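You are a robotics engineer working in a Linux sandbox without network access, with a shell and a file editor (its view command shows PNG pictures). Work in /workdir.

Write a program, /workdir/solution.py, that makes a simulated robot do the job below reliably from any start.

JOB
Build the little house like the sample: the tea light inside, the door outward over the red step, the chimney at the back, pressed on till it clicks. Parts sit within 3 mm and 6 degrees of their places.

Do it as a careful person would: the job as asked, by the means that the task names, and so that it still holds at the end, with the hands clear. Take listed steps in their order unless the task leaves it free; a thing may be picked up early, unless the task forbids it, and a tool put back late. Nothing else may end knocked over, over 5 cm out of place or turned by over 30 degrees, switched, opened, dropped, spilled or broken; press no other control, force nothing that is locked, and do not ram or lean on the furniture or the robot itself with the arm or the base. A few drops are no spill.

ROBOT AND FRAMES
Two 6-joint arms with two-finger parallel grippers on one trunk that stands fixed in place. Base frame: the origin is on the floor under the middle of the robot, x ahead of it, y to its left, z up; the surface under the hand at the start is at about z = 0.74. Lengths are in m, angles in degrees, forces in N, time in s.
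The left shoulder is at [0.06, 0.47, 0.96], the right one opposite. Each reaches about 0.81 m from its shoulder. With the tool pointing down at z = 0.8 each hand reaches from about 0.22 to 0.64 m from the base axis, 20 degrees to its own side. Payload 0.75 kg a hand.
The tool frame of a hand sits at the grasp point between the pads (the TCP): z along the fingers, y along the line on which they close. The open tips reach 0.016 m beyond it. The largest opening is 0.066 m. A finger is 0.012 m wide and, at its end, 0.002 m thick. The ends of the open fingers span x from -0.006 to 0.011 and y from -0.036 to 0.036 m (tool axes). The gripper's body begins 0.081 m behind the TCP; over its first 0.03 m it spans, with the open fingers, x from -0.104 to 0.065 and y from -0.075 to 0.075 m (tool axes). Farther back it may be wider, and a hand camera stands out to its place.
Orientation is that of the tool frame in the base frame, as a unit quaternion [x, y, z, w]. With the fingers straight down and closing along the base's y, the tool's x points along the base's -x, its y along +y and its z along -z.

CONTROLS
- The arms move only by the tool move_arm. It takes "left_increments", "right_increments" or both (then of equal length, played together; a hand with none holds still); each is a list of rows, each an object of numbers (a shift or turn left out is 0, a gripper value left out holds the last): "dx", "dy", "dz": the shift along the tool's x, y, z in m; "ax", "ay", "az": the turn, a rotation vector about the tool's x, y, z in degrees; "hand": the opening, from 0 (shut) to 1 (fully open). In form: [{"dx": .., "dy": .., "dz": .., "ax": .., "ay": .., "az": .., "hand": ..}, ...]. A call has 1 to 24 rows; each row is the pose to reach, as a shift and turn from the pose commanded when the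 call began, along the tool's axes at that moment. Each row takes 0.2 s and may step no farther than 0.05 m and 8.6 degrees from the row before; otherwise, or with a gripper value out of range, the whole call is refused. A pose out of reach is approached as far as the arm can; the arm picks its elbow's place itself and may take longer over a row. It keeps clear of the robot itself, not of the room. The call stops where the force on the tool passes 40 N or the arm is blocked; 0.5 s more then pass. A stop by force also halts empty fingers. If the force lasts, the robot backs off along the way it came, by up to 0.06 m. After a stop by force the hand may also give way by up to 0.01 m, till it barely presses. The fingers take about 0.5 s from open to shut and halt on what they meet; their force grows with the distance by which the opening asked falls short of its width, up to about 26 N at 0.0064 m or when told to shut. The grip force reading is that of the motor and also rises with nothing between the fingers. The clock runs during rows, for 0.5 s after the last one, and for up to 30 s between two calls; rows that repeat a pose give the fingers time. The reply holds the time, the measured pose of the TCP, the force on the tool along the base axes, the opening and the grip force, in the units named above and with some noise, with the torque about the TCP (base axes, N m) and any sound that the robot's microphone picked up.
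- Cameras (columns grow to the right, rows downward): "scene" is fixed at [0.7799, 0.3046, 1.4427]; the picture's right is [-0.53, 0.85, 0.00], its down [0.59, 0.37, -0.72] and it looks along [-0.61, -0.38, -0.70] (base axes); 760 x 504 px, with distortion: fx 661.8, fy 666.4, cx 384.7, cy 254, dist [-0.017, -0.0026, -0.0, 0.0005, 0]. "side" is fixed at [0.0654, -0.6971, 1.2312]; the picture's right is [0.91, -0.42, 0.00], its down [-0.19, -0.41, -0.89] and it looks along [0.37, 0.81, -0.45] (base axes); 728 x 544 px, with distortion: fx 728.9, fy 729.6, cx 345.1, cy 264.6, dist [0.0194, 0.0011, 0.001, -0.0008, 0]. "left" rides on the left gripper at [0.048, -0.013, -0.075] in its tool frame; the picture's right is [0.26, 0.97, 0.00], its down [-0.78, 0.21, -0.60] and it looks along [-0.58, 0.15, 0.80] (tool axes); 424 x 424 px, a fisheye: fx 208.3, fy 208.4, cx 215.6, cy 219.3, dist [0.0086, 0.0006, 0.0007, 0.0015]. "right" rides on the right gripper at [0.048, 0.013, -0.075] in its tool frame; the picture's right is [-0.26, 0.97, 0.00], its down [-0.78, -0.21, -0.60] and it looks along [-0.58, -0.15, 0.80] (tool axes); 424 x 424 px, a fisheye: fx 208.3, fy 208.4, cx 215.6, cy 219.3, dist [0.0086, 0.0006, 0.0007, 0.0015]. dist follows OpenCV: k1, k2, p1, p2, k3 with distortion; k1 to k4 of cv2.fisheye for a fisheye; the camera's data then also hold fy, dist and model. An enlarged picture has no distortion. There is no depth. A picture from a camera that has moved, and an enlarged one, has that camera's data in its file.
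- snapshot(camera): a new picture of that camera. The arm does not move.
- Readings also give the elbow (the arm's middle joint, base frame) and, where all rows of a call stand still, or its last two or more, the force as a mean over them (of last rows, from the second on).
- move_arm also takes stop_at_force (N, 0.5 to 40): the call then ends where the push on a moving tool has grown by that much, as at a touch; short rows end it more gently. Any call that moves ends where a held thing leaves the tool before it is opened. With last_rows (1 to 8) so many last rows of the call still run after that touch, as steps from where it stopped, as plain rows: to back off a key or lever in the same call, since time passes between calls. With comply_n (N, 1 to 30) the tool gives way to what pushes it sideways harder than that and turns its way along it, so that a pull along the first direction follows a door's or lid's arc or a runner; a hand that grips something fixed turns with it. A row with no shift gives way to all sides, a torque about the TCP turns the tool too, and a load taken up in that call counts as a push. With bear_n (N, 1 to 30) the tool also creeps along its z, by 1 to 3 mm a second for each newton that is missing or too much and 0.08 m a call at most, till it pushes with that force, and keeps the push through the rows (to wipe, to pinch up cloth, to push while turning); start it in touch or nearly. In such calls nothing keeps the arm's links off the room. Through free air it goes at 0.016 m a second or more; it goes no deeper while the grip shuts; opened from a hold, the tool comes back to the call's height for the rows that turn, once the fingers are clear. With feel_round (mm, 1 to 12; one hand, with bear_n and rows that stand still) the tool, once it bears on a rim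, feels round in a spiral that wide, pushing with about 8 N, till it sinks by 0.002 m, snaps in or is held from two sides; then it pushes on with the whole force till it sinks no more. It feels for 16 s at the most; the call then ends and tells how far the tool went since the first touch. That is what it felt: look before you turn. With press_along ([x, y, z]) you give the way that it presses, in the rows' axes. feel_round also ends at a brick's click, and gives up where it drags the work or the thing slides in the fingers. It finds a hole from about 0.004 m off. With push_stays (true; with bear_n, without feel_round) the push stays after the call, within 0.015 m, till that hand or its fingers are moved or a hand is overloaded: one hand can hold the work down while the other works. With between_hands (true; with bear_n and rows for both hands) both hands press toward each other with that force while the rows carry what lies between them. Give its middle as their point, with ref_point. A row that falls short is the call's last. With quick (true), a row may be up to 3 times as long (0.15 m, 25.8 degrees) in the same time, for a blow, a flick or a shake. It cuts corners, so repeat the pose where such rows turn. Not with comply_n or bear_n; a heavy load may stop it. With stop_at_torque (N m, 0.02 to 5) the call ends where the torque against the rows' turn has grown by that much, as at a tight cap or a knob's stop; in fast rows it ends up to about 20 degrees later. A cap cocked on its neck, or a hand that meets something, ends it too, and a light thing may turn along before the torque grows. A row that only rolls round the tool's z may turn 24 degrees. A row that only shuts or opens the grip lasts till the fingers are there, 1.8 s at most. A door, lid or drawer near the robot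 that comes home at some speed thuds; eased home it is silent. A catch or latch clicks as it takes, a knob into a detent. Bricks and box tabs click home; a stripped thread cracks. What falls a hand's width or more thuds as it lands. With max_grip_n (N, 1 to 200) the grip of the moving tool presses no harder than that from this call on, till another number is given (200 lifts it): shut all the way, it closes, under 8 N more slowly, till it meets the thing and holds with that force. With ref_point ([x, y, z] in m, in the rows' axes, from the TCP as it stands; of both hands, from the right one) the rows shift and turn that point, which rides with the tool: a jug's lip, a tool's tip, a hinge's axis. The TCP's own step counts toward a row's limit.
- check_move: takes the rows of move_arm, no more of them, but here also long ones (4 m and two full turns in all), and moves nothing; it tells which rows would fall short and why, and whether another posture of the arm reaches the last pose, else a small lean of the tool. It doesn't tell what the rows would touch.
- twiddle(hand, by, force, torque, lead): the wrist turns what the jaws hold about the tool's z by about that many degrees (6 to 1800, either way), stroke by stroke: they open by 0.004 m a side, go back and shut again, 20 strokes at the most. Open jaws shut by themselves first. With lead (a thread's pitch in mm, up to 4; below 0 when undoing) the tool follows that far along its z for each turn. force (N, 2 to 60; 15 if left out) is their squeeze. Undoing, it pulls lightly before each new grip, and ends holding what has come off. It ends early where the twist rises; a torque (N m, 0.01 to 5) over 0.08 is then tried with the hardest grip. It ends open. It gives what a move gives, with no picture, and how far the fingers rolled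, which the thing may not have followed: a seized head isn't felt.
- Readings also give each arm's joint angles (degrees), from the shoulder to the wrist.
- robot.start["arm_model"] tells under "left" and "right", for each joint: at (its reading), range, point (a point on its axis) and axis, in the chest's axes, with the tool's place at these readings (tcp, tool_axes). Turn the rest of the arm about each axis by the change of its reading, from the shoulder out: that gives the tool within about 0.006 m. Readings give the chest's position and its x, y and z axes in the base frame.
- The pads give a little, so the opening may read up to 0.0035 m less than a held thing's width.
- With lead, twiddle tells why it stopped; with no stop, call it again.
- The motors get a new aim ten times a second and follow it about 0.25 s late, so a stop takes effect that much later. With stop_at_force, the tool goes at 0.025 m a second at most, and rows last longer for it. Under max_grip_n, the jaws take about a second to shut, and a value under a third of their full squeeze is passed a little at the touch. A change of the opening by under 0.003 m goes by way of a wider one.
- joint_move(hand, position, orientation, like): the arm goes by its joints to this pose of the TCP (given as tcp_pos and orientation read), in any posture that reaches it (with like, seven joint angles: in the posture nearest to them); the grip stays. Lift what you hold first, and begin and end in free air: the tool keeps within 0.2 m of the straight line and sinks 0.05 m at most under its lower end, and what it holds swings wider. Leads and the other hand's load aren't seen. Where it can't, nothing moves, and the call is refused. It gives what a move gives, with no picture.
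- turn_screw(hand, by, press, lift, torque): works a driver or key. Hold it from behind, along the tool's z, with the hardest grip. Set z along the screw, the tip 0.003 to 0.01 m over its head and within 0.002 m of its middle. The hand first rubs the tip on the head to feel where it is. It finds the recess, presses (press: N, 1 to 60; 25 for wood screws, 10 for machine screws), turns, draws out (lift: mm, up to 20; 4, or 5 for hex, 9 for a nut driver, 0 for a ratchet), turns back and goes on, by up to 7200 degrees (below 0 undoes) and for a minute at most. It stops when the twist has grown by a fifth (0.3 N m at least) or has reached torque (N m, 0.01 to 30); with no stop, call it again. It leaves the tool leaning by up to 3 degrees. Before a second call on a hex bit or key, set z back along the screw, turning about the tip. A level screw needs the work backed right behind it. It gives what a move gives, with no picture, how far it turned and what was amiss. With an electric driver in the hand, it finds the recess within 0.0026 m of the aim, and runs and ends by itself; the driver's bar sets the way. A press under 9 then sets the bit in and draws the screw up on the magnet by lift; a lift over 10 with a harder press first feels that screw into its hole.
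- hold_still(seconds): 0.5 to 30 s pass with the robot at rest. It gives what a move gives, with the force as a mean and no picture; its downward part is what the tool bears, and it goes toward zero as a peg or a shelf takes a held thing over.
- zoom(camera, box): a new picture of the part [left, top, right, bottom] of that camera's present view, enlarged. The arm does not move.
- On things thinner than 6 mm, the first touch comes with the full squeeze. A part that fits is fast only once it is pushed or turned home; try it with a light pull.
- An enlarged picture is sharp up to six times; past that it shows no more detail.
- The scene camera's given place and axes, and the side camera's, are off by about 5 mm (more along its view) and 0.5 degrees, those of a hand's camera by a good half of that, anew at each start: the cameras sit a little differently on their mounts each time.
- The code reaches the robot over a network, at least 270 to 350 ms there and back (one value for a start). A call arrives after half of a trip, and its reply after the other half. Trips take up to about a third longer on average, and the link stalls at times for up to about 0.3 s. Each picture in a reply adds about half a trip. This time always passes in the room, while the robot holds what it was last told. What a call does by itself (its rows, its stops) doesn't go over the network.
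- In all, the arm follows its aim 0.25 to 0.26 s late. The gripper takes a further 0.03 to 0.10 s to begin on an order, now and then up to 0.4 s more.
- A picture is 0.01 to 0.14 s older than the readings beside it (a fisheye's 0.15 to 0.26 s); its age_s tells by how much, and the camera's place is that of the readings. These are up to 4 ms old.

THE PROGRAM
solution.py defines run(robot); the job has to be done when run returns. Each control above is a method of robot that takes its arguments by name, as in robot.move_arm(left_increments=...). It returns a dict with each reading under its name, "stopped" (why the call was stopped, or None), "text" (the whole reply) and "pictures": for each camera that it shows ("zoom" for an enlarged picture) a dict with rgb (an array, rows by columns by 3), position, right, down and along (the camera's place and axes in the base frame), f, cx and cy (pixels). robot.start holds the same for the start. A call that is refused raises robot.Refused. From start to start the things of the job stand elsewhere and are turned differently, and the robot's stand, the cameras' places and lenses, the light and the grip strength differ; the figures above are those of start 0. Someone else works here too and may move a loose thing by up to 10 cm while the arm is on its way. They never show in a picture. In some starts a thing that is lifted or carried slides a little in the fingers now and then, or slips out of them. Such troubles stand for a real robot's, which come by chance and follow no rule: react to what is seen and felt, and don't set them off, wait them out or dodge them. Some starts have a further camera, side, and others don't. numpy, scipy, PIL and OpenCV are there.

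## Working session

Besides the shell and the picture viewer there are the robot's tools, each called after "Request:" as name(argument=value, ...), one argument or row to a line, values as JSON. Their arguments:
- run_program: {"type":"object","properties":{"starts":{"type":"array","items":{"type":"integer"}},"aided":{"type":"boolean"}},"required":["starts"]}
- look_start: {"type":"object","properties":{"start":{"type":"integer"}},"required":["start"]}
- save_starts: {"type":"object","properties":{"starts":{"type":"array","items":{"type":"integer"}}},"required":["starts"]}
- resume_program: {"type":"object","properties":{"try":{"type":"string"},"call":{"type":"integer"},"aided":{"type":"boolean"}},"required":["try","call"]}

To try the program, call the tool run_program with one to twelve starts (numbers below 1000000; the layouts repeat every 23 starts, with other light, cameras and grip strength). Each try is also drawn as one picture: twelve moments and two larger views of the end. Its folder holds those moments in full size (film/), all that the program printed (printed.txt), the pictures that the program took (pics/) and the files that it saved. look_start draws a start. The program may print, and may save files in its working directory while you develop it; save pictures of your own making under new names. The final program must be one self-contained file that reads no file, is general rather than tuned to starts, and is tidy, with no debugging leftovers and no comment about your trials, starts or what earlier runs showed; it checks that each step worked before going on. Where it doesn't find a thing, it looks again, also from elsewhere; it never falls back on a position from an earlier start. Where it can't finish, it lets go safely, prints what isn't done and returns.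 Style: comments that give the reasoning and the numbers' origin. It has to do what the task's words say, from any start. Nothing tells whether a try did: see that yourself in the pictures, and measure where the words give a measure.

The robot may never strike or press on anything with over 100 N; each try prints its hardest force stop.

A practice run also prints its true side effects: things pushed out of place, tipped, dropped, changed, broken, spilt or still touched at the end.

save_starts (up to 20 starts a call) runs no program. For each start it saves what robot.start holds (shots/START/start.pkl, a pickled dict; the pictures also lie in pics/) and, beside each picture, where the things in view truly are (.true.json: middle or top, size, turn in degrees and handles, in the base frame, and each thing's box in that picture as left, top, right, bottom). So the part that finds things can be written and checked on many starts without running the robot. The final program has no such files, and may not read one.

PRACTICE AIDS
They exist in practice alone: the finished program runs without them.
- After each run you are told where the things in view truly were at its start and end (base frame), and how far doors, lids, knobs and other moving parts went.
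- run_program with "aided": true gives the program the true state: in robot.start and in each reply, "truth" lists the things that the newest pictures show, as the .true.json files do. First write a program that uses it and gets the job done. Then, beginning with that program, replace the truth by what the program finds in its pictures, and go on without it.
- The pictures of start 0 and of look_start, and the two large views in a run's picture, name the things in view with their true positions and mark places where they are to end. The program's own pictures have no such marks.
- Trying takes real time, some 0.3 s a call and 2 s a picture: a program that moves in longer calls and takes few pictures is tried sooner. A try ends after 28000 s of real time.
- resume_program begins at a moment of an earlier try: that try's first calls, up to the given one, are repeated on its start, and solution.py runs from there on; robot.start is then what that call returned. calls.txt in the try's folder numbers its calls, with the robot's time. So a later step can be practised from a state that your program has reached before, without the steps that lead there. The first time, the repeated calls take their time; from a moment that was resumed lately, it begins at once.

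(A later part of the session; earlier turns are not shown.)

```bash
cd /workdir && cat src/48_* src/50_*
```

```text
# ----------------------------------------------------------------------------------------------
# Grasps.
# ----------------------------------------------------------------------------------------------

# The pose is the tool's, in the thing's frame.
Grasp = namedtuple("Grasp", "pose cost width opening force")
LIGHT_GRIP = 12.0   # N; ample for parts of a few dozen grams, if the pads have a good hold of them
ROUND = range(0, 360, 30)


def hand_at(pose, opening):
    return [Placed(PALM, pose), *(Placed(f, pose @ shift(y=s * opening / 2)) for f, s in zip(FINGERS, (-1, 1)))]


class Grasps(list):
    """Grasps to choose from, with arrays to sift them all at once."""

    def __init__(self, *lists):
        super().__init__(sum(lists, []))
        self.poses, self.costs = np.array([g.pose for g in self]), np.array([g.cost for g in self])
        self.openings = np.array([g.opening for g in self])

    def heights(self, pose):
        """How high the palm and the fingers are over the table, with the thing at this pose."""
        rise = (pose @ self.poses)[:, 2]
        palm, *fingers = [(rise[:, :3] @ shape.corners.T).min(1) + side * rise[:, 1] * self.openings / 2
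                          for shape, side in zip((PALM, *FINGERS), (0, -1, 1))] + rise[:, 3] - TABLE_Z
        return palm, np.minimum(*fingers)


def from_above(tips, headings, width, opening, best_lean, force=LIGHT_GRIP):
    """Grasps of an upright thing, with the fingertips at one of these (x, y, z, cost). The hand may
    lean over to its camera's side: that adds reach, and the camera then sees a held part's end."""
    return [Grasp(turn("z", heading) @ shift(*tip) @ turn("y", -lean) @ DOWN @ shift(*-TIP),
                  ((lean - best_lean) / 30) ** 2 + cost, width, opening, force)
            for *tip, cost in tips for heading in headings for lean in range(0, 36, 5)]


def from_all_round(frame, spots, width):
    """Grasps of a fallen part that close along a frame's y on one of these (x, z, cost). Where the
    table is in the way, the fingertips may stop short of the spot and hold with their corners."""
    ends = [(turn("y", angle) @ turn("z", spin) @ shift(*depth * UP - TIP), cost)
            for angle in range(0, 360, 10) for spin in (0, 180)
            for depth, cost in ((5, 0), (2, 0.2), (0, 0.5), (-2, 0.9))]
    return [Grasp(frame @ shift(x, 0, z) @ end, 1 + cost + more, width, min(width + 14, OPENING), FULL_GRIP)
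            for x, z, cost in spots for end, more in ends]


# The fingers flare, so between the gables in the holder they take only a side wall's top.
SIDE_GRASPS = Grasps(from_above([(0, 0, 45, 0), (-7, 0, 47, 0.15), (-13, 0, 49, 0.3)], (0, 180), 6, 14, 15))
GABLE_GRASPS = Grasps(from_above([(0, 0, 74, 0)], (0, 180), 6, 20, 15))
ROOF_GRASPS = Grasps(from_above([(x, 0, RIDGE_TOP - 11.5, abs(x) / 20) for x in (0, -10, 10)], (90, 270), 13, 26, 5))
LIGHT_GRASPS = Grasps(from_above([(0, 0, 8.8, 0), (0, 0, 10, 0.4), (0, 0, 11.5, 0.9)], ROUND, 37, 52, 0))
CHIMNEY_GRASPS = Grasps(from_above([(0, 0, 11, 0)], ROUND, 17.5, 32, -10))
# The base is pinched through two opposite slots, with a fingertip in the middle of each.
BASE_GRASPS = Grasps(from_above([(0, 0, PLATE_TOP - 4.5, 0)], (0, 180), 57.4, 61, 0, FULL_GRIP),
                     from_above([(0, 0, PLATE_TOP - 4.5, 0)], (90, 270), 63.4, OPENING, -5, FULL_GRIP))

# A fallen wall is taken by its faces or its edges. Of a gable only the tab is narrow enough.
FACES, EDGES = np.eye(4), turn("z", 90)
SIDE_RESCUES = Grasps(from_all_round(FACES, [(x, z, 0.2) for x in (-18, 0, 18) for z in (10, 30, 49)], 6),
                      from_all_round(EDGES, [(0, z, abs(z - 33) / 40) for z in (8, 20, 33, 43, 52)], 57),
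                      from_all_round(shift(z=29.5) @ turn("x", 90), [(x, 0, 0.8) for x in (-24, 24)], 59),
                      from_all_round(EDGES, [(0, -7.7, 1)], 32))
GABLE_RESCUES = Grasps(from_all_round(FACES, [(x, z, 0.2) for x in (-27, 27) for z in (11, 35, 56)]
                                      + [(0, 5, 0.2), (0, 82, 0.2)], 6),
                       from_all_round(EDGES, [(0, -7.7, 1)], 44))
ROOF_RESCUES = Grasps(from_all_round(EDGES, [(x, RIDGE_TOP - 5, abs(x) / 80) for x in (-38, -19, 0, 19, 38)], 13),
                      *[from_all_round(turn("z", heading) @ shift(z=50.3) @ turn("x", 45),
                                       [(x, z, 0.6) for x in (-36, 0, 36) for z in (-35, -57)], 6.3)
                        for heading in (90, 270)])
LIGHT_RESCUES = Grasps(*[from_all_round(turn("z", heading), [(0, 10, 0)], 37) for heading in ROUND[:6]])
CHIMNEY_RESCUES = Grasps(*[from_all_round(turn("z", heading), [(0, 12, 0)], 17) for heading in ROUND[:6]])


# ----------------------------------------------------------------------------------------------
# Planning: who carries a part and how, ways through the air, and places to look from.
# ----------------------------------------------------------------------------------------------

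LIFT = 20.0     # a grasp must stay within reach this far up and back, to go in and out straight
APPROACH = 60.0     # the hand first stops this far back from a grasp, to look
MIDDLE = np.array([390.0, 0.0])     # where both arms reach the table best
Plan = namedtuple("Plan", "arm grasp place")


class Place(namedtuple("Place", "home seat depth")):
    """A pose on a home (or, with none, in the room) that a part enters going `depth` mm down."""

    @property
    def pose(self):
        return self.home.pose @ self.seat if self.home else self.seat


def places(home, depth, angles, *seats):
    return [Place(home, seat @ turn("z", angle), depth) for seat in seats for angle in angles]


class Thing(Body):
    """A body on the table. A part of the house has equally good seats, and a wall slots to wait in."""

    def __init__(self, world, name, shape, grasps=None, rescues=None, seats=(), slots=()):
        super().__init__(world, name, shape)
        self.grasps, self.rescues, self.seats, self.slots = grasps, rescues, seats, slots
        self.is_round = len(seats) == len(ROUND)
        self.turns = [turn("z", angle) for angle in ((0,) if self.is_round else range(0, 360, 20))]
        self.local, self.done = on_table(*MIDDLE), False
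        self.attempts = self.setbacks = 0   # tries to mount it, and troubles since it was picked up

    def is_at(self, place, distance, angle):
        relative = inv(place.pose) @ self.pose
        return (norm(apply(relative, self.shape.middle) - self.shape.middle) < distance
                and (tilt_of(relative) if self.is_round else norm(to_six(relative)[3:])) < angle)

    def vacant(self, candidates):
        """Those of these places in which no other part stands."""
        others = [body for body in self.world.bodies() if body is not self and body.parent]
        return [place for place in candidates if place.home.known and not any(
            body.parent is place.home and norm((body.local - place.seat)[:3, 3]) < TAB for body in others)]

    def shapes_at(self, pose):
        """The part, with what stands on it, at another pose."""
        return [Placed(body.shape, pose @ inv(self.pose) @ body.pose) for body in self.stack()]


def things_of(world):
    return [body for body in world.bodies() if isinstance(body, Thing)]


def obstacles_of(world, *but):
    return [Placed(thing.shape, thing.pose) for thing in things_of(world) if thing not in but]


def clearance(movers, obstacles, enough):
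    """The least gap between two lists of placed shapes, or `enough` if it is wider than that."""
    gap = enough
    for shape, pose in movers:
        for other, other_pose in obstacles:
            if norm(apply(pose, shape.middle) - apply(other_pose, other.middle)) < shape.radius + other.radius + gap:
                relative = inv(other_pose) @ pose
                gap = min(gap, other.distances(apply(relative, shape.feelers)).min(),
                          shape.distances(apply(inv(relative), other.feelers)).min())
    return gap


def is_clear(movers, obstacles, gap):
    """Whether placed shapes keep a gap all round, and more to the table with the low things on it."""
    lowest = min(apply(pose, shape.corners)[:, 2].min() for shape, pose in movers)
    return lowest > TABLE_Z + 10 + gap and clearance(movers, obstacles, gap) >= gap


class Holds:
    """What it costs each arm to hold a part at one pose with each grasp; infinity where it can't."""

    def __init__(self, arms, part, grasps, pose):
        self.part, self.grasps, self.pose = part, grasps, pose
        self.obstacles = obstacles_of(part.world, *part.stack())
        self.crowding = lru_cache(None)(self.crowding)
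        palm, fingers = grasps.heights(pose)
        above = (palm > 4) & (fingers > 0.3)
        tools = pose @ grasps.poses[above]
        lean = np.degrees(np.arccos(np.clip(-tools[:, 2, 2], -1, 1)))
        self.costs = np.full((len(arms), len(grasps)), np.inf)
        for arm, costs in zip(arms, self.costs):
            margin = arm.margin(np.array([tools, shift(z=LIFT) @ tools, tools @ shift(z=-LIFT)])).min(0)
            strain = np.maximum(10 - margin, 0) / 25 + np.abs(arm.inverse(tools)[:, 5]) / 800
            costs[above] = np.where(margin > 0, strain + lean / 500 + (np.maximum(lean - 35, 0) / 30) ** 2, np.inf)

    def crowding(self, index):
        """The further cost of a grasp for coming near other things; worked out only when asked for."""
        grasp = self.grasps[index]
        near, far = 6, 15   # the gaps that the fingers and the palm would like to have
        for back in (0, APPROACH / 2, APPROACH):
            palm, *fingers = hand_at(self.pose @ grasp.pose @ shift(z=-back), grasp.opening)
            near, far = clearance(fingers, self.obstacles, near), clearance([palm], self.obstacles, far)
            if near < 0.3 or far < 4:
                return np.inf
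        if clearance(hand_at(grasp.pose, grasp.width + 2.5), self.part.shapes_at(np.eye(4)), 1) < 0:
            return np.inf
        return (6 - near) / 5 + (15 - far) / 10

    def some(self, count):
        """For the first arm, good grasps that differ from each other: (cost, grasp)."""
        costs, chosen = self.grasps.costs + self.costs[0], []
        cameras = self.grasps.poses @ (50, 0, -80, 1)
        while len(chosen) < count and costs.min() < np.inf:
            index = costs.argmin()
            if self.crowding(index) < np.inf:
                chosen.append((costs[index] + self.crowding(index), self.grasps[index]))
                costs[norm(cameras - cameras[index], axis=1) < 25] = np.inf
            costs[index] = np.inf
        return chosen


def plan_transfer(arms, part, grasps, start, targets):
    """The best way for one arm to take a part from a pose to one of these places, or None."""
    first = Holds(arms, part, grasps, start)
    lasts = [Holds(arms, part, grasps, place.pose) for place in targets]
    costs = np.reshape([grasps.costs + first.costs + last.costs for last in lasts], (-1, *first.costs.shape))
    best, least = None, np.inf
    for flat in np.argsort(costs, axis=None):
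        target, arm, grasp = np.unravel_index(flat, costs.shape)
        cost = costs[target, arm, grasp]
        if cost >= least:
            break
        cost += first.crowding(grasp)
        if cost < least and cost + lasts[target].crowding(grasp) < least:
            best, least = Plan(arms[arm], grasps[grasp], targets[target]), cost + lasts[target].crowding(grasp)
    return best


def plan_put(arm, targets):
    """The best of these places for the part that an arm holds, as it holds it; or None."""
    grasps = Grasps([arm.grasp._replace(pose=inv(arm.held.local), width=arm.grasp.opening)])
    options = [(cost, place) for place in targets for cost, _ in Holds([arm], arm.held, grasps, place.pose).some(1)]
    return min(options, key=lambda option: option[0])[1] if options else None


def plan_handover(arms, part, targets):
    """Plans for one arm to hold a part out and for the other to take it to a place; or None."""
    options, obstacles = [], obstacles_of(part.world, *part.stack())
    for giver, taker in (arms, arms[::-1]):
        gives = Holds([giver], part, part.rescues, part.pose).some(25)
        options += [(cost + more, giver, give, Plan(taker, take, place))
                    for place in (targets if gives else ()) for grasps in (part.grasps, part.rescues)
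                    for more, take in Holds([taker], part, grasps, place.pose).some(15) for cost, give in gives]
    ways = grid((120, 180, 240), range(0, 360, 15), (0, 25, 50, 75), range(0, 360, 45))
    meetings = np.array([on_table(*MIDDLE, yaw) @ shift(z=height) @ turn("z", towards) @ turn("y", tilt)
                         @ turn("z", -towards) @ shift(*-part.shape.middle) for height, yaw, tilt, towards in ways])
    for _, giver, give, plan in sorted(options, key=lambda option: option[0]):
        hands = [hand_at(grasp.pose, grasp.opening) for grasp in (give, plan.grasp)]
        if clearance(*hands, 10) < 10:
            continue
        margin = np.min([arm.margin(meetings @ grasp.pose @ shift(z=-back))
                         for arm, grasp in ((giver, give), plan[:2]) for back in (0, 80)], axis=0)
        # The taker's camera should look down, to see the part against the table.
        costs = np.maximum(20 - margin, 0) / 10 + ways[:, 0] / 200 + 3 * (meetings @ plan.grasp.pose)[:, 2, 2]
        for index in np.argsort(costs)[:100]:
            movers = [Placed(shape, meetings[index] @ pose) for shape, pose in sum(hands, part.shapes_at(np.eye(4)))]
            if margin[index] > 3 and is_clear(movers, obstacles, 25):
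                return Plan(giver, give, Place(None, meetings[index], 0)), plan
    return None


def loaded_hand(arm, pose, opening):
    return hand_at(pose, opening) + (arm.held.shapes_at(pose @ arm.held.local) if arm.held else [])


def plan_way(arm, goal, obstacles, opening):
    """Joint goals that go straight up, over and straight down: the lowest such way that is clear."""
    start = arm.goal_pose
    for height in np.arange(min(start[2, 3], goal[2, 3]), TABLE_Z + 400, 20):
        first, last = (shift(z=max(height - pose[2, 3], 0)) @ pose for pose in (start, goal))
        up, down = arm.line(start, first, 15.0), arm.line(last, goal, 15.0)
        over = arm.swing(up[-1], arm.inverse(arm.within_reach(last)), 22.0 if arm.held else 32.0)
        if all(is_clear(loaded_hand(arm, arm.forward(joints), opening), obstacles, 20) for joints in [up[-1], *over]):
            return up + over + over[-1:] + down + down[-1:]
    raise Trouble(f"the {arm.side} arm has no clear way")


def viewpoints(arms, points, count):
    """(arm, pose) for hand cameras to see these points well, from directions that differ."""
    centre, obstacles, options, chosen = points.mean(0), obstacles_of(arms[0].world), [], []
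    for azimuth, tilt in grid(ROUND, (10, 25, 40, 55)):
        lean = turn("z", azimuth) @ turn("y", tilt) @ turn("z", -azimuth)
        eye = centre + 260 * lean[:3, 2]
        shown = (cast(eye, unit(points - eye), obstacles)[0] > norm(points - eye, axis=1) - 1).mean()
        for arm in arms:
            # The camera's best view is just past the fingertips, 20 degrees off the tool's axis.
            pose = (shift(*eye) @ lean @ turn("z", bearing(centre - arm.joints.shoulder)) @ turn("y", 20)
                    @ DOWN @ shift(*-arm.eye.local[:3, 3]))
            if arm.margin(pose) > 0 and is_clear(loaded_hand(arm, pose, OPENING), obstacles, 35):
                options.append([shown - abs(tilt - 25) / 100, lean[:3, 2], arm, pose])
    for _ in range(min(count, len(options))):
        _, direction, *view = max(options, key=lambda option: option[0])
        chosen.append(view)
        for option in options:
            option[0] -= np.exp(-(norm(option[1] - direction) / 0.6) ** 2)
    return chosen


def free_spots(part, covered, obstacles, wish):
    """Spots on the bare table with room for a part, those near a wished-for point first.

    `covered(points)` tells where the table is not bare."""
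    cells, spots = grid(CELL_X, CELL_Y), []
    taken = binary_dilation(covered(cells).reshape(len(CELL_X), -1), iterations=3).ravel()
    for shape, pose in obstacles:
        sides = ConvexHull(apply(pose, shape.corners)[:, :2]).equations
        taken |= (cells @ sides[:, :2].T + sides[:, 2]).max(1) < 15
    room = CELL * distance_transform_edt(~taken.reshape(len(CELL_X), -1)).ravel() - part.shape.radius
    costs = np.where(room > 5, norm(cells - wish, axis=1) - 3 * np.minimum(room, 40), np.inf)
    while len(spots) < 8 and costs.min() < np.inf:
        spots.append(cells[costs.argmin()])
        costs[norm(cells - spots[-1], axis=1) < 60] = np.inf
    return spots


def rests(part, spots, *tilts):
    """Places for a part on these spots of the table, tipped in one of these ways, facing any way."""
    postures = [tilt @ shift(*-part.shape.middle) for tilt in tilts]
    return [Place(None, on_table(*spot, yaw) @ shift(z=-apply(pose, part.shape.corners)[:, 2].min()) @ pose, 0)
            for spot in spots for pose in postures for yaw in ROUND]


# ----------------------------------------------------------------------------------------------
# Planning a site for the base. The holder is mostly out of the right arm's reach, and the base
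# out of the left arm's.
# ----------------------------------------------------------------------------------------------

def footprint_gap(sites, body):
    """The gap, seen from above, between a body and the base at each site (x, y, yaw)."""
    corners = apply(body.pose, body.shape.corners)[:, :2]
    hull = corners[ConvexHull(corners).vertices] @ (1, 1j)
    rim = np.concatenate([np.linspace(a, b, int(abs(b - a) / 12) + 1, endpoint=False)
                          for a, b in zip(hull, np.roll(hull, 1))])
    local = (rim - (sites[:, :1] + 1j * sites[:, 1:2])) * np.exp(-1j * np.radians(sites[:, 2:]))
    half = BASE.corners.max(0)
    return np.maximum(np.abs(local.real) - half[0], np.abs(local.imag) - half[1]).min(1)


def site_of(body):
    return np.array([*body.pose[:2, 3], yaw_of(body.pose)])


def in_the_way(start, sites, body):
    """Whether the base would come too near a body when it slides from `start` to each site."""
    least = min(12.0, footprint_gap(start[None], body)[0] - 1)
    return np.any([footprint_gap(start + share * (sites - start), body) < least
                   for share in np.linspace(0.1, 1, 10)], axis=0)


def reach_cost(arms, part, base_poses):
    """For each pose of the base, the cost of the best grasp that reaches the part and its seat."""
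    wrists = np.array([apply(grasp.pose, (0, 0, -HAND)) for grasp in part.grasps])
    best = np.full(len(base_poses), np.inf)

    def spans(arm, poses):
        shoulder = (inv(poses) @ (*arm.joints.shoulder - LIFT * UP, 1))[..., None, :3]
        return norm(wrists - shoulder, axis=-1)

    for arm in arms:
        picks = spans(arm, part.pose) < LONGEST_SPAN - 9
        for home, seat, _ in part.seats:
            seat = home.seats[0].seat @ seat if home.seats else seat
            # The base won't come to lie exactly where it is meant to, so keep more in hand there.
            puts = spans(arm, base_poses @ seat) < LONGEST_SPAN - 18
            best = np.minimum(best, np.where(picks & puts, part.grasps.costs, np.inf).min(1))
    return best


def plan_site(arms, base, parts, fixed, covered):
    """Where to slide the base so that some arm can bring each part; None if there is no such place.

    Short slides and upright grasps are preferred, and ways along which no part has to be cleared.
    """
    start = site_of(base)
    moves = grid(range(-260, 121, 10), range(-200, 261, 10), range(-150, 151, 10))
    sites, costs = start + moves, norm(moves[:, :2], axis=1) / 150 + np.abs(moves[:, 2]) / 70

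    def add(extra):
        keep = np.isfinite(costs + extra)
        return sites[keep], (costs + extra)[keep]

    underside = grid(np.linspace(-65, 65, 7), np.linspace(-52, 52, 6), [0], [1])
    sites, costs = add(np.where(covered(on_table(*sites.T)[:, :2, 3]), np.inf, 0))
    for part in sorted(parts, key=lambda part: len(part.grasps) * len(part.seats)):
        sites, costs = add(reach_cost(arms, part, on_table(*sites.T)))
    for body in fixed:
        sites, costs = add(np.where(in_the_way(start, sites, body), np.inf, 0))
    for part in parts:
        if part.parent is None:
            sites, costs = add(in_the_way(start, sites, part) * (1 + part.shape.radius / 25))
    for share in (0.5, 1):
        poses = on_table(*(start + share * (sites - start)).T)
        sites, costs = add(25 * covered((underside @ poses.transpose(0, 2, 1))[..., :2]).mean(1))

    for site in sites[np.argsort(costs)[:150]]:
        gone = [part for part in parts if part.parent is None and in_the_way(start, site[None], part)[0]]
        if all_in_reach(arms, base, on_table(*site), parts, gone):
            return site
    return None


def all_in_reach(arms, base, pose, parts, gone=()):
    """Whether the parts can be mounted one by one on the base at this pose, with some `gone` aside."""
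    state = base.world.state()
    try:
        base.local = pose
        for part in gone:
            part.found = False
        for part in parts:
            plan = plan_transfer(arms, part, part.grasps, part.pose, part.vacant(part.seats))
            if plan is None:
                return False
            part.parent, part.local, part.found = plan.place.home, plan.place.seat, True
        return True
    finally:
        base.world.restore(state)
        for part in gone:
            part.found = True


def plan_slide(arms, base, site, obstacles):
    """The (arm, grasp, poses of the base) that get farthest along the way to a site."""
    start = site_of(base)
    count = int(max(norm((site - start)[:2]) / 8, abs(site[2] - start[2]) / 4)) + 2
    way, options = on_table(*np.linspace(start, site, count).T), []
    for arm in arms:
        for grasp in base.grasps:
            margins = arm.margin(shift(z=LIFT) @ way @ grasp.pose)
            length = 0
            while (length < count and margins[length] > 0
                   and clearance(hand_at(way[length] @ grasp.pose, grasp.opening), obstacles, 6) >= 6):
                length += 1
            if length > 1:
                cost = grasp.cost + max(10 - margins[:length].min(), 0) / 20 - 8 * length / count
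                options.append((cost + abs(arm.inverse(way[0] @ grasp.pose)[5]) / 400, arm, grasp, way[:length]))
    if not options:
        raise Trouble("no arm can take hold of the base")
    return min(options, key=lambda option: option[0])[1:]
```

```bash
cd /workdir && cat src/55_*
```

```text
# ----------------------------------------------------------------------------------------------
# Getting about, and keeping track of the things.
# ----------------------------------------------------------------------------------------------

# How far off a thing may be (shifts and turns in its own frame; for a held one, at the fingertips).
IN_SLOT = np.array([0.3, 0.25, 0.1, 1.5, 0.2, 0.6])
NUDGED = np.array([1.5, 1.5, 0.0, 0.0, 0.0, 1.0])
LET_GO = np.array([1.0, 1.0, 1.5, 2.5, 2.5, 2.0])
PINCHED = np.array([1.5, 0.3, 1.5, 1.5, 2.5, 1.5])
SLIPPED = np.array([6.0, 0.3, 6.0, 3.0, 15.0, 3.0])


class Scout:
    """Knows the things of the job and where they are."""

    def __init__(self, robot):
        self.link, self.world = Link(robot), World()
        self.arms = [Arm(self.link, self.world, side) for side in ("left", "right")]
        self.sight = Sight(self.link, self.world, self.arms)
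        thing = partial(Thing, self.world)
        self.sample, self.holder = thing("sample", HOUSE), thing("holder", HOLDER)
        self.base = thing("base", BASE, BASE_GRASPS)
        on_base, in_holder = partial(places, self.base, TAB), partial(places, self.holder, TAB, (0, 180))
        self.light = thing("tea light", TEA_LIGHT, LIGHT_GRASPS, LIGHT_RESCUES, on_base(ROUND, LIGHT_SEAT))
        sides = [thing("side wall", SIDE_WALL, SIDE_GRASPS, SIDE_RESCUES, on_base((0, 180), seat),
                       in_holder(*SIDE_SLOTS)) for seat in SIDE_SEATS]
        # The door's gable gets its door once a picture has shown where that is.
        self.door, self.window = self.gables = [
            thing(name, WINDOW_GABLE, GABLE_GRASPS, GABLE_RESCUES, on_base(angles, seat), in_holder(*GABLE_SLOTS))
            for name, angles, seat in (("door gable", [0], DOOR_SEAT), ("window gable", (0, 180), WINDOW_SEAT))]
        self.roof = thing("roof", ROOF, ROOF_GRASPS, ROOF_RESCUES, places(self.base, 0, [0], ROOF_SEAT))
        self.chimney = thing("chimney", CHIMNEY, CHIMNEY_GRASPS, CHIMNEY_RESCUES,
                             places(self.roof, PEG, ROUND, CHIMNEY_SEAT))
        # The side walls go before the gables: between two gables they would have only 0.5 mm to spare.
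        self.walls = sides + self.gables
        self.parts = [self.light, *self.walls, self.roof, self.chimney]
        for wall, slot in zip(self.walls, SIDE_SLOTS + GABLE_SLOTS):
            wall.put(self.holder.pose @ slot, IN_SLOT, self.holder)
            wall.regain()
        self.holder.lose()

    def go(self, arm, goal, opening=None):
        obstacles = obstacles_of(self.world, *(arm.held.stack() if arm.held else ()))
        for other in self.arms:
            if other is not arm and other.held:
                obstacles += hand_at(other.pose, other.width)
        arm.follow(plan_way(arm, goal, obstacles, max(arm.width, opening or 0)))
        if opening and not arm.held and abs(opening - arm.width) > 0.5:
            arm.grip(opening)

    def travel(self, arm, goal, opening=None):
        """Takes an arm to a pose, after the other one has made room (unless it holds out a part)."""
        self.park(*(other for other in self.arms if other is not arm))
        self.go(arm, goal, opening)

    def park(self, *arms):
        for arm in arms:
            pose = shift(290, 0.9 * arm.joints.shoulder[1], 1060) @ DOWN
            if not arm.held and norm((arm.pose - pose)[:3, 3]) > 50:
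                self.go(arm, pose)

    def look_round(self, arm):
        """A wide picture of all that stands on the table, which corrects the arm's offsets."""
        standing = [thing for thing in things_of(self.world) if thing.family()[0].parent is None]
        view = self.sight.picture(arm.side)
        if standing and any(self.sight.match(view, standing).values()):
            self.sight.map_table(view)

    def hand_cameras(self, points, count, arms=None):
        """Brings hand cameras to see these points from several sides, and names each in its turn."""
        arms = arms or [arm for arm in self.arms if arm.held] or self.arms
        views = viewpoints(arms, points, count)
        for arm, pose in sorted(views, key=lambda view: view[0] is not views[0][0]):
            self.travel(arm, pose, OPENING)
            self.look_round(arm)
            yield arm.side

    def cameras(self, points, count):
        yield from self.sight.fixed
        yield from self.hand_cameras(points, count)

    def survey(self):
        """Finds all things, and measures the errors of both arms by them and by their own fingers."""
        self.park(*self.arms)
        for arm in self.arms:
            arm.find_aim()
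        self.review()
        for camera in self.sight.fixed:
            self.sight.map_table(self.sight.picture(camera))
        for arm in self.arms:
            thing = min(self.holder, self.base, key=lambda thing: norm(thing.middle - arm.joints.shoulder))
            for camera in self.hand_cameras(thing.corners, 1, [arm]):
                for opening in (OPENING, 30):
                    arm.grip(opening)
                    self.sight.look([camera], arm.fingers, focus=apply(arm.pose, grid((-15, 20), (-55, 55), (-10, 16))))
                self.look_round(arm)
                self.sight.look([camera], thing.stack())
        self.find_door()

    def find_door(self):
        """Looks which gable in the holder has the red door, and on which side."""
        slots = self.door.slots
        for slot in slots:
            for camera in self.cameras(apply(slot.pose, DOOR_POINTS), 1):
                view = self.sight.picture(camera, np.vstack([body.corners for body in self.holder.stack()]))
                if view and any(self.sight.match(view, self.holder.stack()).values()):
                    reds = [share(self.sight.redness(view, place.pose), 12) for place in slots]
                    if max(reds) > SEEN:
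                        index = np.argmax(reds)
                        self.door.shape = self.door.own_shape = DOOR_GABLE
                        self.door.put(slots[index].pose, IN_SLOT, self.holder)
                        self.window.put(slots[index - 2].pose, IN_SLOT, self.holder)
                        return
        raise Trouble("no gable shows a door")

    def review(self):
        """Makes sure that all things are still where they were, and looks for those that are not."""
        families = [thing.stack() for thing in things_of(self.world) if thing.parent is None]
        for family in families:
            family[0].loosen(NUDGED, on_table(*family[0].middle[:2]))
        # The wide picture is too coarse to measure by; it only tells what needs a closer look.
        state = self.world.state()
        verdicts = self.sight.match(self.sight.picture("scene"), *families)
        self.world.restore(state)
        for family in families:
            doubtful = [thing for thing in family if not verdicts.get(thing, thing.parent)
                        and not (thing is self.light and thing.done)]   # the walls shade it too much
            if doubtful:
                self.inspect(family, doubtful)
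        # The sample is found first, so that its roof and chimney are not taken for the loose ones.
        missing = [thing for thing in (self.sample, self.base, self.holder, self.roof, *self.walls, self.light,
                                       self.chimney) if not thing.found]
        if missing:
            self.find(missing)

    def inspect(self, family, doubtful):
        missed = []
        for camera in self.cameras(np.vstack([thing.corners for thing in doubtful]), 2):
            verdicts = self.sight.look([camera], family)
            doubtful = [thing for thing in doubtful if not verdicts.get(thing)]
            missed += [] if camera in self.sight.fixed else verdicts
            if not doubtful:
                break
        for thing in doubtful:
            if thing in missed and thing.known:
                thing.upset |= thing.parent is not None
                thing.lose()

    def find(self, things):
        self.park(*self.arms)
        for camera in self.sight.fixed:
            standing = [thing for thing in things if not thing.found and not thing.upset]
            if standing:
                self.sight.search(camera, standing)
        for thing in things:
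            if not thing.found:
                self.hunt(thing)

    def hunt(self, thing):
        """Looks for a thing in any position: all round where it was, then at the likeliest place."""
        def views_round(centre, reach):
            points = centre + reach * grid((-1, -0.3, 0.3, 1), (-1, -0.3, 0.3, 1), (-0.5, 0, 0.5, 1))
            points[:, 2] = np.clip(points[:, 2], TABLE_Z, max(centre[2] + 60, TABLE_Z + 100))
            return [self.sight.keep(view) for camera in self.cameras(points, 3)
                    for view in [self.sight.picture(camera, points)] if view]

        last, shape = thing.pose, thing.shape
        for reach in (130, 330):
            centre = np.r_[thing.middle[:2], TABLE_Z + 20]
            centre = apply(likely_poses(views_round(centre, reach), shape, centre, reach, 1)[0], shape.middle)
            views = views_round(centre, shape.radius + 10)
            state = self.world.state()
            if self.sight.try_poses(views, thing, likely_poses(views, shape, centre, shape.radius, 6), CLIMBED) > SURE:
                thing.regain()
                self.settle(thing)
                return
            self.world.restore(state)
        raise Trouble(f"the {thing.name} is not to be found")

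    @staticmethod
    def settle(thing):
        """Notes how a thing that was found again lies: it may have fallen into a seat or a slot."""
        pose = thing.pose
        if thing.is_round:      # its grasps are laid out from its x axis, so take one that is level
            pose = pose @ turn("z", bearing(pose[2]) + 90)
        homes = [place.home for place in thing.vacant([*thing.seats, *thing.slots]) if thing.is_at(place, 4, 8)]
        thing.put(pose, LET_GO / 2, *homes[:1])
        thing.upset = not homes and thing.rescues is not None

    def unsettle(self, thing):
        """Whatever the hand has touched may have moved a little, with all that is joined to it."""
        for body in thing.family():
            if body.parent is None:
                body.loosen(NUDGED, on_table(*body.middle[:2]))
            elif body in self.walls or body is self.roof:
                body.loosen(NUDGED if body is self.roof else IN_SLOT * (0.5, 0.3, 0, 1, 0, 0.5))

    def covered(self, points):
        """Whether something other than the job's things is on the table at these points, or no table."""
        sides = ConvexHull(np.vstack([thing.corners[:, :2] for thing in things_of(self.world)])).equations
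        amid = (grid(CELL_X, CELL_Y, [1]) @ sides.T).max(1).reshape(len(CELL_X), -1) < 15
        bare, not_bare = self.sight.votes
        free = (bare > 0) | ((not_bare == 0) & amid)
        i, j = (np.clip(((points[..., k] - cells[0]) / CELL).round().astype(int), 0, len(cells) - 1)
                for k, cells in enumerate((CELL_X, CELL_Y)))
        return ~free[i, j]

    def spots_for(self, part, wish, keep_free=()):
        return free_spots(part, self.covered, [*keep_free, *obstacles_of(self.world, *part.stack())], wish)
```

```bash
cd /workdir && cat src/60_*
```

```text
# ----------------------------------------------------------------------------------------------
# Taking and putting.
# ----------------------------------------------------------------------------------------------

class Handler(Scout):
    """Moves things, and checks each move by sight."""

    @property
    def clicked(self):
        return "snap" in self.link.heard

    def take(self, arm, thing, grasp):
        """Closes the fingers on a thing, looking at it on the way in."""
        def back(distance):
            return thing.pose @ grasp.pose @ shift(z=-distance)

        self.travel(arm, back(APPROACH), grasp.opening)
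        self.look_round(arm)
        for distance in (LIFT, 12):
            if not self.sight.look([arm.side], thing.family()).get(thing, True):
                if not self.sight.look(self.sight.fixed, thing.family()).get(thing):
                    if thing.parent is None:
                        thing.lose()
                    raise Trouble(f"the {thing.name} is not where it was")
            arm.steer(back(distance), 1.5)
        arm.glide(back(0))
        if norm(apply(arm.pose, TIP) - apply(back(0), TIP)) > 1.3:
            arm.steer(back(0), 1.0, tries=2)
        if Grasps([grasp]).heights(thing.pose)[1] < 2.5:    # the table itself sets the height best
            arm.glide(back(0), push=1.0)
        arm.grip(0, grasp.force)
        self.unsettle(thing)
        if not -PADS_GIVE < arm.width - grasp.width < 2:
            raise Trouble(f"the fingers missed the {thing.name}")

    def pick(self, arm, part, grasp):
        self.take(arm, part, grasp)
        # The closing fingers centre and square the part; along the pads it stays where it was.
        tip, meant = arm.pose @ shift(*TIP), grasp.pose @ shift(*TIP)
        offset = to_six(inv(tip) @ part.pose @ meant) * (1, 0, 1, 0, 1, 0)
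        giver = part.parent if part.parent in self.arms else None
        part.put(tip @ from_six(offset) @ inv(meant), PINCHED, arm, tip)
        arm.held, arm.grasp, part.done, part.setbacks = part, grasp, False, 0
        if giver:
            giver.held = None
            giver.grip(giver.grasp.opening)
            self.withdraw(giver, 80)
        else:
            arm.glide(shift(z=LIFT) @ arm.goal_pose, 2.5)
        self.watch(arm)

    def watch(self, arm, place=None):
        """Measures the held part and the place where it is to go, in the same pictures."""
        part, home = arm.held, place and place.home
        focus = np.vstack([part.corners, apply(place.pose, grid((-45, 45), (-35, 35), [0]))]) if home else None
        groups = [home.family(), part.stack()] if home else [part.stack()]
        for doubt in (PINCHED / 2, SLIPPED):
            part.loosen(doubt, arm.pose @ shift(*TIP))
            verdicts = self.sight.look([arm.side, *self.sight.fixed], *groups, focus=focus)
            if not verdicts.get(home, True):
                raise Trouble(f"the {home.name} is not where it was")
            if verdicts.get(part, True):
                return
        raise Trouble(f"the {part.name} does not sit in the fingers as it did")

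    def put(self, arm, place):
        """Lowers the held part on to its place and into it."""
        part, depth = arm.held, place.depth
        corners = apply(place.pose, part.shape.corners)
        foot = apply(inv(place.pose), [*apply(place.pose, part.shape.middle)[:2], corners[:, 2].min()])

        def over(height):
            return shift(z=height) @ place.pose @ inv(part.local)

        def miss():
            return apply(part.pose, foot) - apply(place.pose, foot)

        if not part.is_at(Place(None, shift(z=miss()[2]) @ place.pose, 0), 8, 10):
            # A gable comes down outside the side walls and then moves in against them.
            outward = 12 * unit((place.pose - self.base.pose)[:3, 3] * (1, 1, 0))
            self.travel(arm, shift(*outward * (part in self.gables and place.home is self.base)) @ over(depth + 16))
            self.look_round(arm)
        self.watch(arm, place)
        for _ in range(5):
            arm.steer(over(depth + 5), 1.3, apply(part.local, foot))
            self.watch(arm, place)
            if not depth:
                # Nothing guides the roof along its ridge, so it must come down right.
                arm.glide(over(0), 1.0, 0.3)
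                if not place.home or miss()[2] < 2 and abs(miss() @ place.pose[:3, 1]) < 0.9:
                    return
                continue
            # The bevels guide a part in from 1.3 mm off. If it lands on the rim, slide it over.
            aside = np.zeros(3)
            for _ in range(4):
                arm.glide(shift(*aside) @ over(depth - 1), 1.0, 2.0)
                if miss()[2] < depth - 2:
                    for push in (2.5, 4, 6):
                        arm.glide(over(0), 1.0, push)
                        if miss()[2] < 1.5 or part is self.chimney and self.clicked:
                            return
                    break
                aside -= miss() * (1, 1, 0)
            self.unsettle(place.home)
        raise Trouble(f"the {part.name} does not go in")

    def press(self, arm):
        """Presses the chimney on till it clicks. The hand may drag the roof, so that is judged anew."""
        self.roof.done = False
        for push in (5, 8, 12, 16):
            if not self.clicked:
                arm.glide(arm.goal_pose, push=push)

    def release(self, arm, home):
        part, arm.held = arm.held, None
        part.put(part.pose, LET_GO, home)
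        part.upset = tilt_of(part.pose) > 20
        arm.grip(arm.grasp.opening)
        self.withdraw(arm, 45)
        self.unsettle(part)
        if not self.sight.look([arm.side, *self.sight.fixed], part.family()).get(part):
            self.inspect(part.family(), [part])

    @staticmethod
    def withdraw(arm, distance):
        arm.glide(arm.goal_pose @ shift(z=-LIFT), 2.5)
        arm.move(arm.goal_pose @ shift(z=LIFT - distance))

    def deliver(self, arm, place):
        if arm.held is self.chimney:
            self.link.heard = ""
        self.put(arm, place)
        if place.home is self.roof:
            self.press(arm)
        self.release(arm, place.home)

    def transfer(self, part, grasps, targets):
        """Takes a part to one of these places, if an arm can do that with one of these grasps."""
        plan = plan_transfer(self.arms, part, grasps, part.pose, targets)
        if plan:
            self.pick(plan.arm, part, plan.grasp)
            self.deliver(plan.arm, plan.place)
        return bool(plan)

    def hand_over(self, part, targets):
        """Like `transfer`, but one arm lifts the part and the other takes it from its fingers."""
        plans = plan_handover(self.arms, part, targets)
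        if plans:
            (giver, give, meeting), (taker, take, place) = plans
            self.pick(giver, part, give)
            self.travel(giver, meeting.pose @ inv(part.local))
            self.watch(giver)
            self.pick(taker, part, take)
            self.deliver(taker, place)
        return bool(plans)

    def upright_rests(self, part, wish):
        return part.vacant(part.slots) if part.slots else rests(part, self.spots_for(part, wish), np.eye(4))

    def set_down(self, arm):
        """Lowers the held part, as it hangs, on to a free spot and lets it go there."""
        part = arm.held
        posture = shift(*-part.pose[:3, 3]) @ part.pose
        place = plan_put(arm, rests(part, self.spots_for(part, MIDDLE), posture))
        if not place:
            raise Trouble(f"there is no room to put the {part.name} down")
        self.travel(arm, shift(z=LIFT) @ place.pose @ inv(part.local))
        arm.glide(place.pose @ inv(part.local), push=0.5)
        self.release(arm, None)

    def slide_base(self, site):
        base = self.base
        arm, grasp, way = plan_slide(self.arms, base, site, obstacles_of(self.world, *base.stack()))
        self.take(arm, base, grasp)
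        arm.follow([arm.inverse(pose @ grasp.pose) for pose in [*way, way[-1]]])
        arm.glide(way[-1] @ grasp.pose)
        arm.relax()
        reached = arm.pose @ inv(grasp.pose)
        base.put(on_table(*reached[:2, 3], yaw_of(reached)), 3 * NUDGED)
        arm.grip(grasp.opening)
        self.withdraw(arm, APPROACH)
        if not self.sight.look([arm.side], base.stack()).get(base):
            raise Trouble("the base is not where it was slid to")

    def recover(self):
        """After a trouble: lets go of what is pinched but not held, and gets into free air."""
        for arm in sorted(self.arms, key=lambda arm: bool(arm.held)):
            if arm.held:
                arm.glide(shift(z=LIFT) @ arm.goal_pose, 2.5)
            elif not is_clear(hand_at(arm.pose, arm.width), obstacles_of(self.world), 15):
                arm.grip(arm.width + 8)
                self.withdraw(arm, APPROACH)
            arm.find_aim()


# ----------------------------------------------------------------------------------------------
# The job.
# ----------------------------------------------------------------------------------------------

class Builder(Handler):
    """Decides from what it sees what is to be done next, so it can go on after any mishap."""

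    def __init__(self, robot):
        super().__init__(robot)
        self.base_moves = 0

    def unfinished(self):
        """The parts that are not in place. A part must at first be well within the job's 3 mm and
        6 degrees, to allow for the error of the measure."""
        for part in self.parts:
            limits = (2.8, 5.5) if part.done or part.attempts > 2 else (2.0, 4.0)
            part.done = (part.known and any(part.parent is seat.home and part.is_at(seat, *limits) for seat in part.seats)
                         and (part is not self.chimney or self.clicked))
        return [part for part in self.parts if not part.done]

    def measure_house(self):
        house = self.base.stack()
        self.unsettle(self.base)
        for camera in self.cameras(np.vstack([wall.corners for wall in self.walls]), 2):
            self.sight.look([camera], house)

    def move_base(self, parts):
        """Makes one move towards a site from which these parts can be mounted, if that is needed."""
        base, arms = self.base, self.arms
        if self.base_moves > 7 or all_in_reach(arms, base, base.pose, parts):
            return False
        others = [thing for thing in things_of(self.world) if thing.parent is None and thing not in (base, *parts)]
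        site = plan_site(arms, base, parts, others, self.covered)
        if site is None:
            return False
        self.base_moves += 1
        way = [Placed(BASE, pose) for pose in on_table(*np.linspace(site_of(base), site, 6).T)]
        for part in parts:
            if part.parent is None and in_the_way(site_of(base), site[None], part)[0]:
                return any(self.transfer(part, part.grasps, rests(part, [spot], np.eye(4)))
                           for spot in self.spots_for(part, part.middle[:2], way))
        self.slide_base(site)
        return True

    def advance(self, part):
        """Takes a part to its seat or, if no arm can, into a position from which that is easier."""
        part.attempts += 1
        if part.attempts > 10:
            raise Trouble(f"the {part.name} does not stay in place")
        if self.transfer(part, part.grasps, part.seats):
            return
        upright = self.upright_rests(part, MIDDLE)
        handy = [place for place in upright if plan_transfer(self.arms, part, part.grasps, place.pose, part.seats)]
        if part.upset:
            handy = handy or upright
        if not (self.transfer(part, part.grasps, handy)
                or self.transfer(part, part.rescues, part.seats) or self.transfer(part, part.rescues, handy)
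                or self.hand_over(part, part.seats) or self.hand_over(part, handy[::5] if not part.slots else handy)
                or any(self.transfer(part, part.rescues, rests(part, [spot], turn("x", 90), turn("x", -90)))
                       for spot in self.spots_for(part, MIDDLE))):
            raise Trouble(f"no arm can bring the {part.name} to its place")

    def resume(self, arm, to_seat):
        """Goes on with a part that is still held after a trouble; the more often, the more humbly."""
        part = arm.held
        part.setbacks += 1
        place = (to_seat and part.setbacks < 2 and plan_put(arm, part.seats)
                 or part.setbacks < 3 and plan_put(arm, self.upright_rests(part, MIDDLE)))
        if place:
            self.deliver(arm, place)
        else:
            self.set_down(arm)

    def step(self):
        """Does the next thing that is needed; tells whether there was one."""
        if self.door.own_shape is not DOOR_GABLE:
            self.survey()
        self.review()
        if self.unfinished()[:1] in ([], [self.roof]) and not any(arm.held for arm in self.arms):
            self.measure_house()
        todo = self.unfinished()
        if not todo:
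            return False
        part = todo[0]
        for arm in self.arms:
            if arm.held:
                self.resume(arm, arm.held is part)
                return True
        if self.roof.parent is self.base and part not in (self.roof, self.chimney):
            if not self.transfer(self.roof, self.roof.grasps, self.upright_rests(self.roof, MIDDLE)):
                raise Trouble("the roof cannot be taken off again")
            return True
        if part is self.light and not part.upset and self.transfer(part, part.grasps, part.seats):
            return True
        # The base is gripped by its slots, so it can be moved only while they are empty.
        if not part.upset and not any(wall.parent is self.base for wall in self.walls):
            if self.move_base([other for other in todo if not other.upset]):
                return True
        self.advance(part)
        return True

    def build(self):
        troubles, shaken = [], False
        for _ in range(50):     # a smooth run takes about a dozen steps
            try:
                if shaken:
                    self.recover()
                shaken = False
                if not self.step():
                    return
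            except Trouble as trouble:
                print(f"Trouble: {trouble}.")
                troubles, shaken = troubles + [str(trouble)], True
                if troubles.count(str(trouble)) > 3:
                    return

    def leave(self):
        """Puts down what is still held and takes the hands clear."""
        for arm in self.arms * 4:
            try:
                if arm.held:
                    self.recover()
                    self.resume(arm, False)
                self.park(arm)
            except Trouble as trouble:
                print(f"Trouble: {trouble}.")


def run(robot):
    builder = Builder(robot)
    builder.build()
    builder.leave()
    unfinished = [part.name for part in builder.unfinished()]
    print(f"Not done; not in place: {', '.join(unfinished)}." if unfinished else "The house is built.")
```

```bash
cd /workdir && cat dev/trace.py dev/inject.py dev/cfg.py dev/tr.sh dev/ed.py dev/dv.py dev/th.py dev/rec.py; ls runs | tail -12
```

```text
# development wrapper: logs what the program does into trace.txt and overlays into oNNN.jpg
import os as _os
_run=run;_T={'depth':0,'fits':[],'out':None,'truth':{}}
def _p(*a):
    r=_T['robot'];print('%4d %4.0f'%(len(r.log)-1,_T.get('t',0)),'  '*_T['depth'],*a,file=_T['out'],flush=True)
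def _nm(x): return getattr(x,'name',None) or getattr(x,'side',None) or ('G(lean %.0f hd %.0f tip %s w%.0f)'%(180-tilt_of(x.pose),wrap(yaw_of(x.pose)+180),apply(x.pose,TIP).round(),x.width) if isinstance(x,Grasp) else 'P(%s %s)'%(_nm(x.home),x.pose[:3,3].round()) if isinstance(x,Place) else x.round(1) if isinstance(x,np.ndarray) and x.ndim==1 else ','.join(b.name for b in x) if type(x) is list and x and isinstance(x[0],Body) else '')
def _off(p): return min((to_six(inv(q.pose)@p.pose) for q in p.seats),key=norm).round(1)
def _step(cls,n):
    f=getattr(cls,n)
    def g(s,*a,**k):
        _T['b']=s;_p(n.upper(),*[_nm(x) for x in a]);_T['depth']+=1;p=a[0].held if n=='deliver' else None
        try: r=f(s,*a,**k)
        except Trouble as e:
            if not getattr(e,'told',0): e.told=1;_p('TROUBLE',e);print('@%d'%(len(_T['robot'].log)-1),end=' ')
            raise
        finally: _T['depth']-=1
        if n=='deliver': _p('=>',p.name,_off(p))
        if n=='measure_house': _p('=>',*[_off(p) for p in s.parts if p.parent])
        if n=='survey': _p('cal',*[(x.side[0],x.joints.local) for x in s.arms])
        if n=='slide_base': _p('=>',site_of(s.base))
        if n in('hunt','find'):
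            for p in (a if n=='hunt' else a[0] if len(a[0])<4 else []): _p('=>',p.name,p.middle.round(1),'tilt %.0f yaw %.0f'%(tilt_of(p.pose),yaw_of(p.pose)),_truth(p))
        return r
    setattr(cls,n,g)
def _truth(p):
    for n,k,o in _T['robot'].log[::-1][:12]:
        t=[(np.array(t['centre'])*1000,t['tilt'],t['yaw']) for t in o.get('truth',[]) if p.name in t['name']]
        if t: return 'TRUE %s tilt %s yaw %s'%min(t,key=lambda t:norm(t[0]-p.middle))
    return ''
for _n in 'survey find hunt inspect take pick put press release deliver slide_base recover find_door measure_house resume set_down advance leave drag'.split():
    if hasattr(Builder,_n): _step(Builder,_n)
def _wrap(cls,n,after):
    f=getattr(cls,n)
    def g(s,*a,**k):
        r=f(s,*a,**k);after(s,r,*a,**k);return r
    setattr(cls,n,g)
def _glide(s,r,pose,*a,**k):
    pt=s.held.local[:3,3] if s.held else TIP
    _p('glide',(apply(s.pose,pt)-apply(pose,pt)).round(1),'push %g'%(a[1] if len(a)>1 else k.get('push',0)),'w %.1f'%s.width,'z %.1f'%(apply(pose,pt)[2]-740))
_wrap(Arm,'glide',_glide)
_wrap(Arm,'read',lambda s,r,reply:_T.update(t=reply['time_s']))
_fi=Fit.__init__
def _fit(s,view,bodies,*a,**k):
    b=bodies[0];r0=inv(view.pose)@b.pose;_fi(s,view,bodies,*a,**k);s.moved=to_six(inv(r0)@inv(view.pose)@b.pose);_T['fits'].append(s)
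Fit.__init__=_fit
def _save(view,fits,t): cv2.imwrite('o%03d.jpg'%view.call,draw(view,fits,1.5,'%d '%view.call+t)[...,::-1],[1,92])
def _match(s,r,view,*groups,**k):
    fits=_T['fits'];_T['fits']=[]
    t=['%s%s %.2f/%d %s'%(f.play.bodies[0].name,'+'*(len(f.play.bodies)>1),share(f.found),len(f.found),f.moved.round(1) if len(fits)<3 else '') for f in fits]
    miss=[b.name for b in r if not r[b]]
    _p('see',view.cam+('*' if view.lens else ''),' | '.join(t),'MISS '+','.join(miss) if miss else '');_save(view,fits,'\n'.join(x.split('[')[0] for x in t))
_wrap(Sight,'match',_match)
def _try(s,r,views,body,*a,**k):
    fits=_T['fits'];_T['fits']=[];n=len(views);sets=[fits[i:i+n] for i in range(0,len(fits),n)];sc=[share(np.concatenate([f.found for f in x])) for x in sets]
    _p('try',views[0].cam,body.name,'%.2f'%r,to_six(body.pose).round(),np.round(sc,2) if n>1 else '',[v.call for v in views] if n>1 else '')
    for v,f in zip(views,sets[int(np.argmax(sc))]): _save(v,[f],body.name)
_wrap(Sight,'try_poses',_try)
def _pic(s,r,cam,*a,**k):
    if r: r.call=len(_T['robot'].log)-1;r.cam=cam
_wrap(Sight,'picture',_pic)
_SHAPES=[BASE,HOLDER,HOUSE,SIDE_WALL,DOOR_GABLE,WINDOW_GABLE,ROOF,CHIMNEY,TEA_LIGHT,PALM,LIMB,*FINGERS]
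_lp=likely_poses
def likely_poses(views,shape,centre,reach,count):
    t0=_tm.time();r=_lp(views,shape,centre,reach,count);log=_T['robot'].log
    _p('likely',apply(r[0],shape.middle).round(),'tilt %.0f'%tilt_of(r[0]),'%.0fs'%(_tm.time()-t0),[v.call for v in views])
    if shape in _SHAPES and all(o.shape in _SHAPES for v in views for o in v.others):
        _pk.dump(dict(shape=_SHAPES.index(shape),centre=centre,reach=reach,count=count,views=[(log[v.call][2],v.mount.pose,[(_SHAPES.index(o.shape),o.pose) for o in v.others]) for v in views]),open('hunt%03d.pkl'%(len(log)-1),'wb'))
    return r
def run(robot):
    _T['robot']=robot=Rec(robot);_T['out']=open('trace.txt','w')
    try: _run(robot)
    except Exception: _p(_tb.format_exc());print(_tb.format_exc()[-400:])
    finally: robot.save()
# development only: opens the fingers on purpose during a carry, to exercise the recovery
_I={}
_follow=Arm.follow
def _inj_follow(s,goals):
    if not _I:
        _I['r']=r=np.random.default_rng(SALT+int(abs(sum(s.link.start['left_tcp_pos']))*1e4));_I['names']=list(r.choice(DROPS,min(NDROP,len(DROPS)),replace=False));print('inject',*_I['names'])
    if s.held and s.held.name in _I['names'] and len(goals)>6:
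        _I['names']=[n for n in _I['names'] if n!=s.held.name];k=_I['r'].integers(1,len(goals)-1)
        aims=[]
        for goal in goals[:k+2]:
            s.lead=np.clip(s.lead+6*(goal-s.goal),-FRICTION,FRICTION);s.goal=goal;aims.append(goal+s.lead)
        s.send(aims[:k]);_p('INJECT',s.held.name,k,len(goals),s.held.middle.round())
        try: s.send(aims[k:],s.width+7)
        except Trouble: s.grip(0);raise
        s.grip(0)
    _follow(s,goals)
Arm.follow=_inj_follow
SALT=1;NDROP=2;DROPS=['tea light','side wall','door gable']
# usage: tr.sh RUN FROM TO [grep -v pattern]
awk -v a=$2 -v b=$3 '$1+0>=a && $1+0<=b' /workdir/runs/$1/trace.txt | sed 's/  */ /g; s/\[ /[/g; s/ \]/]/g; s/-0\. /0 /g; s/\([0-9]\)\. /\1 /g;s/\([0-9]\)\.\]/\1]/g' | grep -v -E "${4:-^$}" | cut -c1-200
import os;os.chdir('/workdir')
def sub(f,a,b,n=1):
    import glob;f=f if '/' in f else glob.glob(f'src/{f}*')[0]
    s=open(f).read();assert s.count(a)>=1,(f,a);open(f,'w').write(s.replace(a,b) if n==0 else s.replace(a,b,n))
def cut(f,a,b,new):
    import glob;f=f if '/' in f else glob.glob(f'src/{f}*')[0]
    s=open(f).read();i=s.index(a);j=s.index(b,i+1) if b else len(s);open(f,'w').write(s[:i]+new+s[j:])
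import glob,pickle,time,sys,json
for _f in sorted(glob.glob('/workdir/src/*.py')): exec(compile(open(_f).read(),_f,'exec'))
exec(open('/workdir/dev/draw.py').read())
def sheet(ims,cols=3,W=640,out='/workdir/dev/m.png'):
    ims=[cv2.resize(i,(W,int(i.shape[0]*W/i.shape[1])),interpolation=cv2.INTER_AREA) for i in ims];H=max(i.shape[0] for i in ims)
    m=np.zeros((H*((len(ims)+cols-1)//cols),W*cols,3),'u1')
    for k,i in enumerate(ims): m[k//cols*H:k//cols*H+i.shape[0],k%cols*W:k%cols*W+W]=i
    cv2.imwrite(out,m[...,::-1])
def start(n): return pickle.load(open(f'/workdir/shots/{n}/start.pkl','rb'))
def layout(n):
    d={}
    for f in sorted(glob.glob(f'/workdir/shots/{n}/pics/*.true.json')):
        for t in json.load(open(f))['things']: d[(t['name'],tuple(t.get('centre',t.get('top',[0]))))]=t
    return list(d.values())
def tcp(o,side):
    T=shift(*np.array(o[side+'_tcp_pos'])*1000);T[:3,:3]=Rotation.from_quat(o[side+'_orientation']).as_matrix();return T
# usage: th.py RUN NAME [FROM] : history of a thing's true place relative to the base
import pickle,sys,numpy as np
l=pickle.load(open(f'/workdir/runs/{sys.argv[1]}/log.pkl','rb'));last=None;B=None
for i,(n,k,o) in enumerate(l):
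    T=o.get('truth',[]);B=next((t for t in T if t['name']=='house base'),B);row=[]
    for t in T:
        if any(x in t['name'] for x in sys.argv[2].split(',')) and B:
            d=(np.array(t['centre'])-B['centre'])*1000;z=(d[0]+1j*d[1])*np.exp(-1j*np.radians(B['yaw']))
            row.append('%s %.1f %.1f z%.0f t%d y%d'%(t['name'][:9],z.real,z.imag,t['centre'][2]*1000-740,t['tilt'],(t['yaw']-B['yaw']+180)%360-180))
    if row and row!=last and i>=int((sys.argv+[0])[3]): print(i,' | '.join(row));last=row
import pickle as _pk, time as _tm, traceback as _tb
class Rec:
    """Records every call."""
    def __init__(s,r): s._r=r;s.start=r.start;s.Refused=r.Refused;s.log=[('start',{},r.start)];s.last=r.start
    def __getattr__(s,n):
        def f(**k):
            o=getattr(s._r,n)(**k);s.log.append((n,k,o));s.last=o
            extra={a:b for a,b in o.items() if not a.startswith(('left','right','chest','text','pictures','truth','time_s','taken','stopped in')) and 'times;' not in a and b is not None}
            if extra: (_p if '_p' in globals() else print)('!!',n,extra)
            return o
        return f
    def note(s,**k): s.log[-1][1].update({'_'+a:b for a,b in k.items()})
    def save(s): _pk.dump(s.log,open('log.pkl','wb'))
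015_start9
016_start4
017_start4
018_start4
019_start10
019_start6
020_start12
020_start14
020_start18
020_start3
020_start8
020_start9
```

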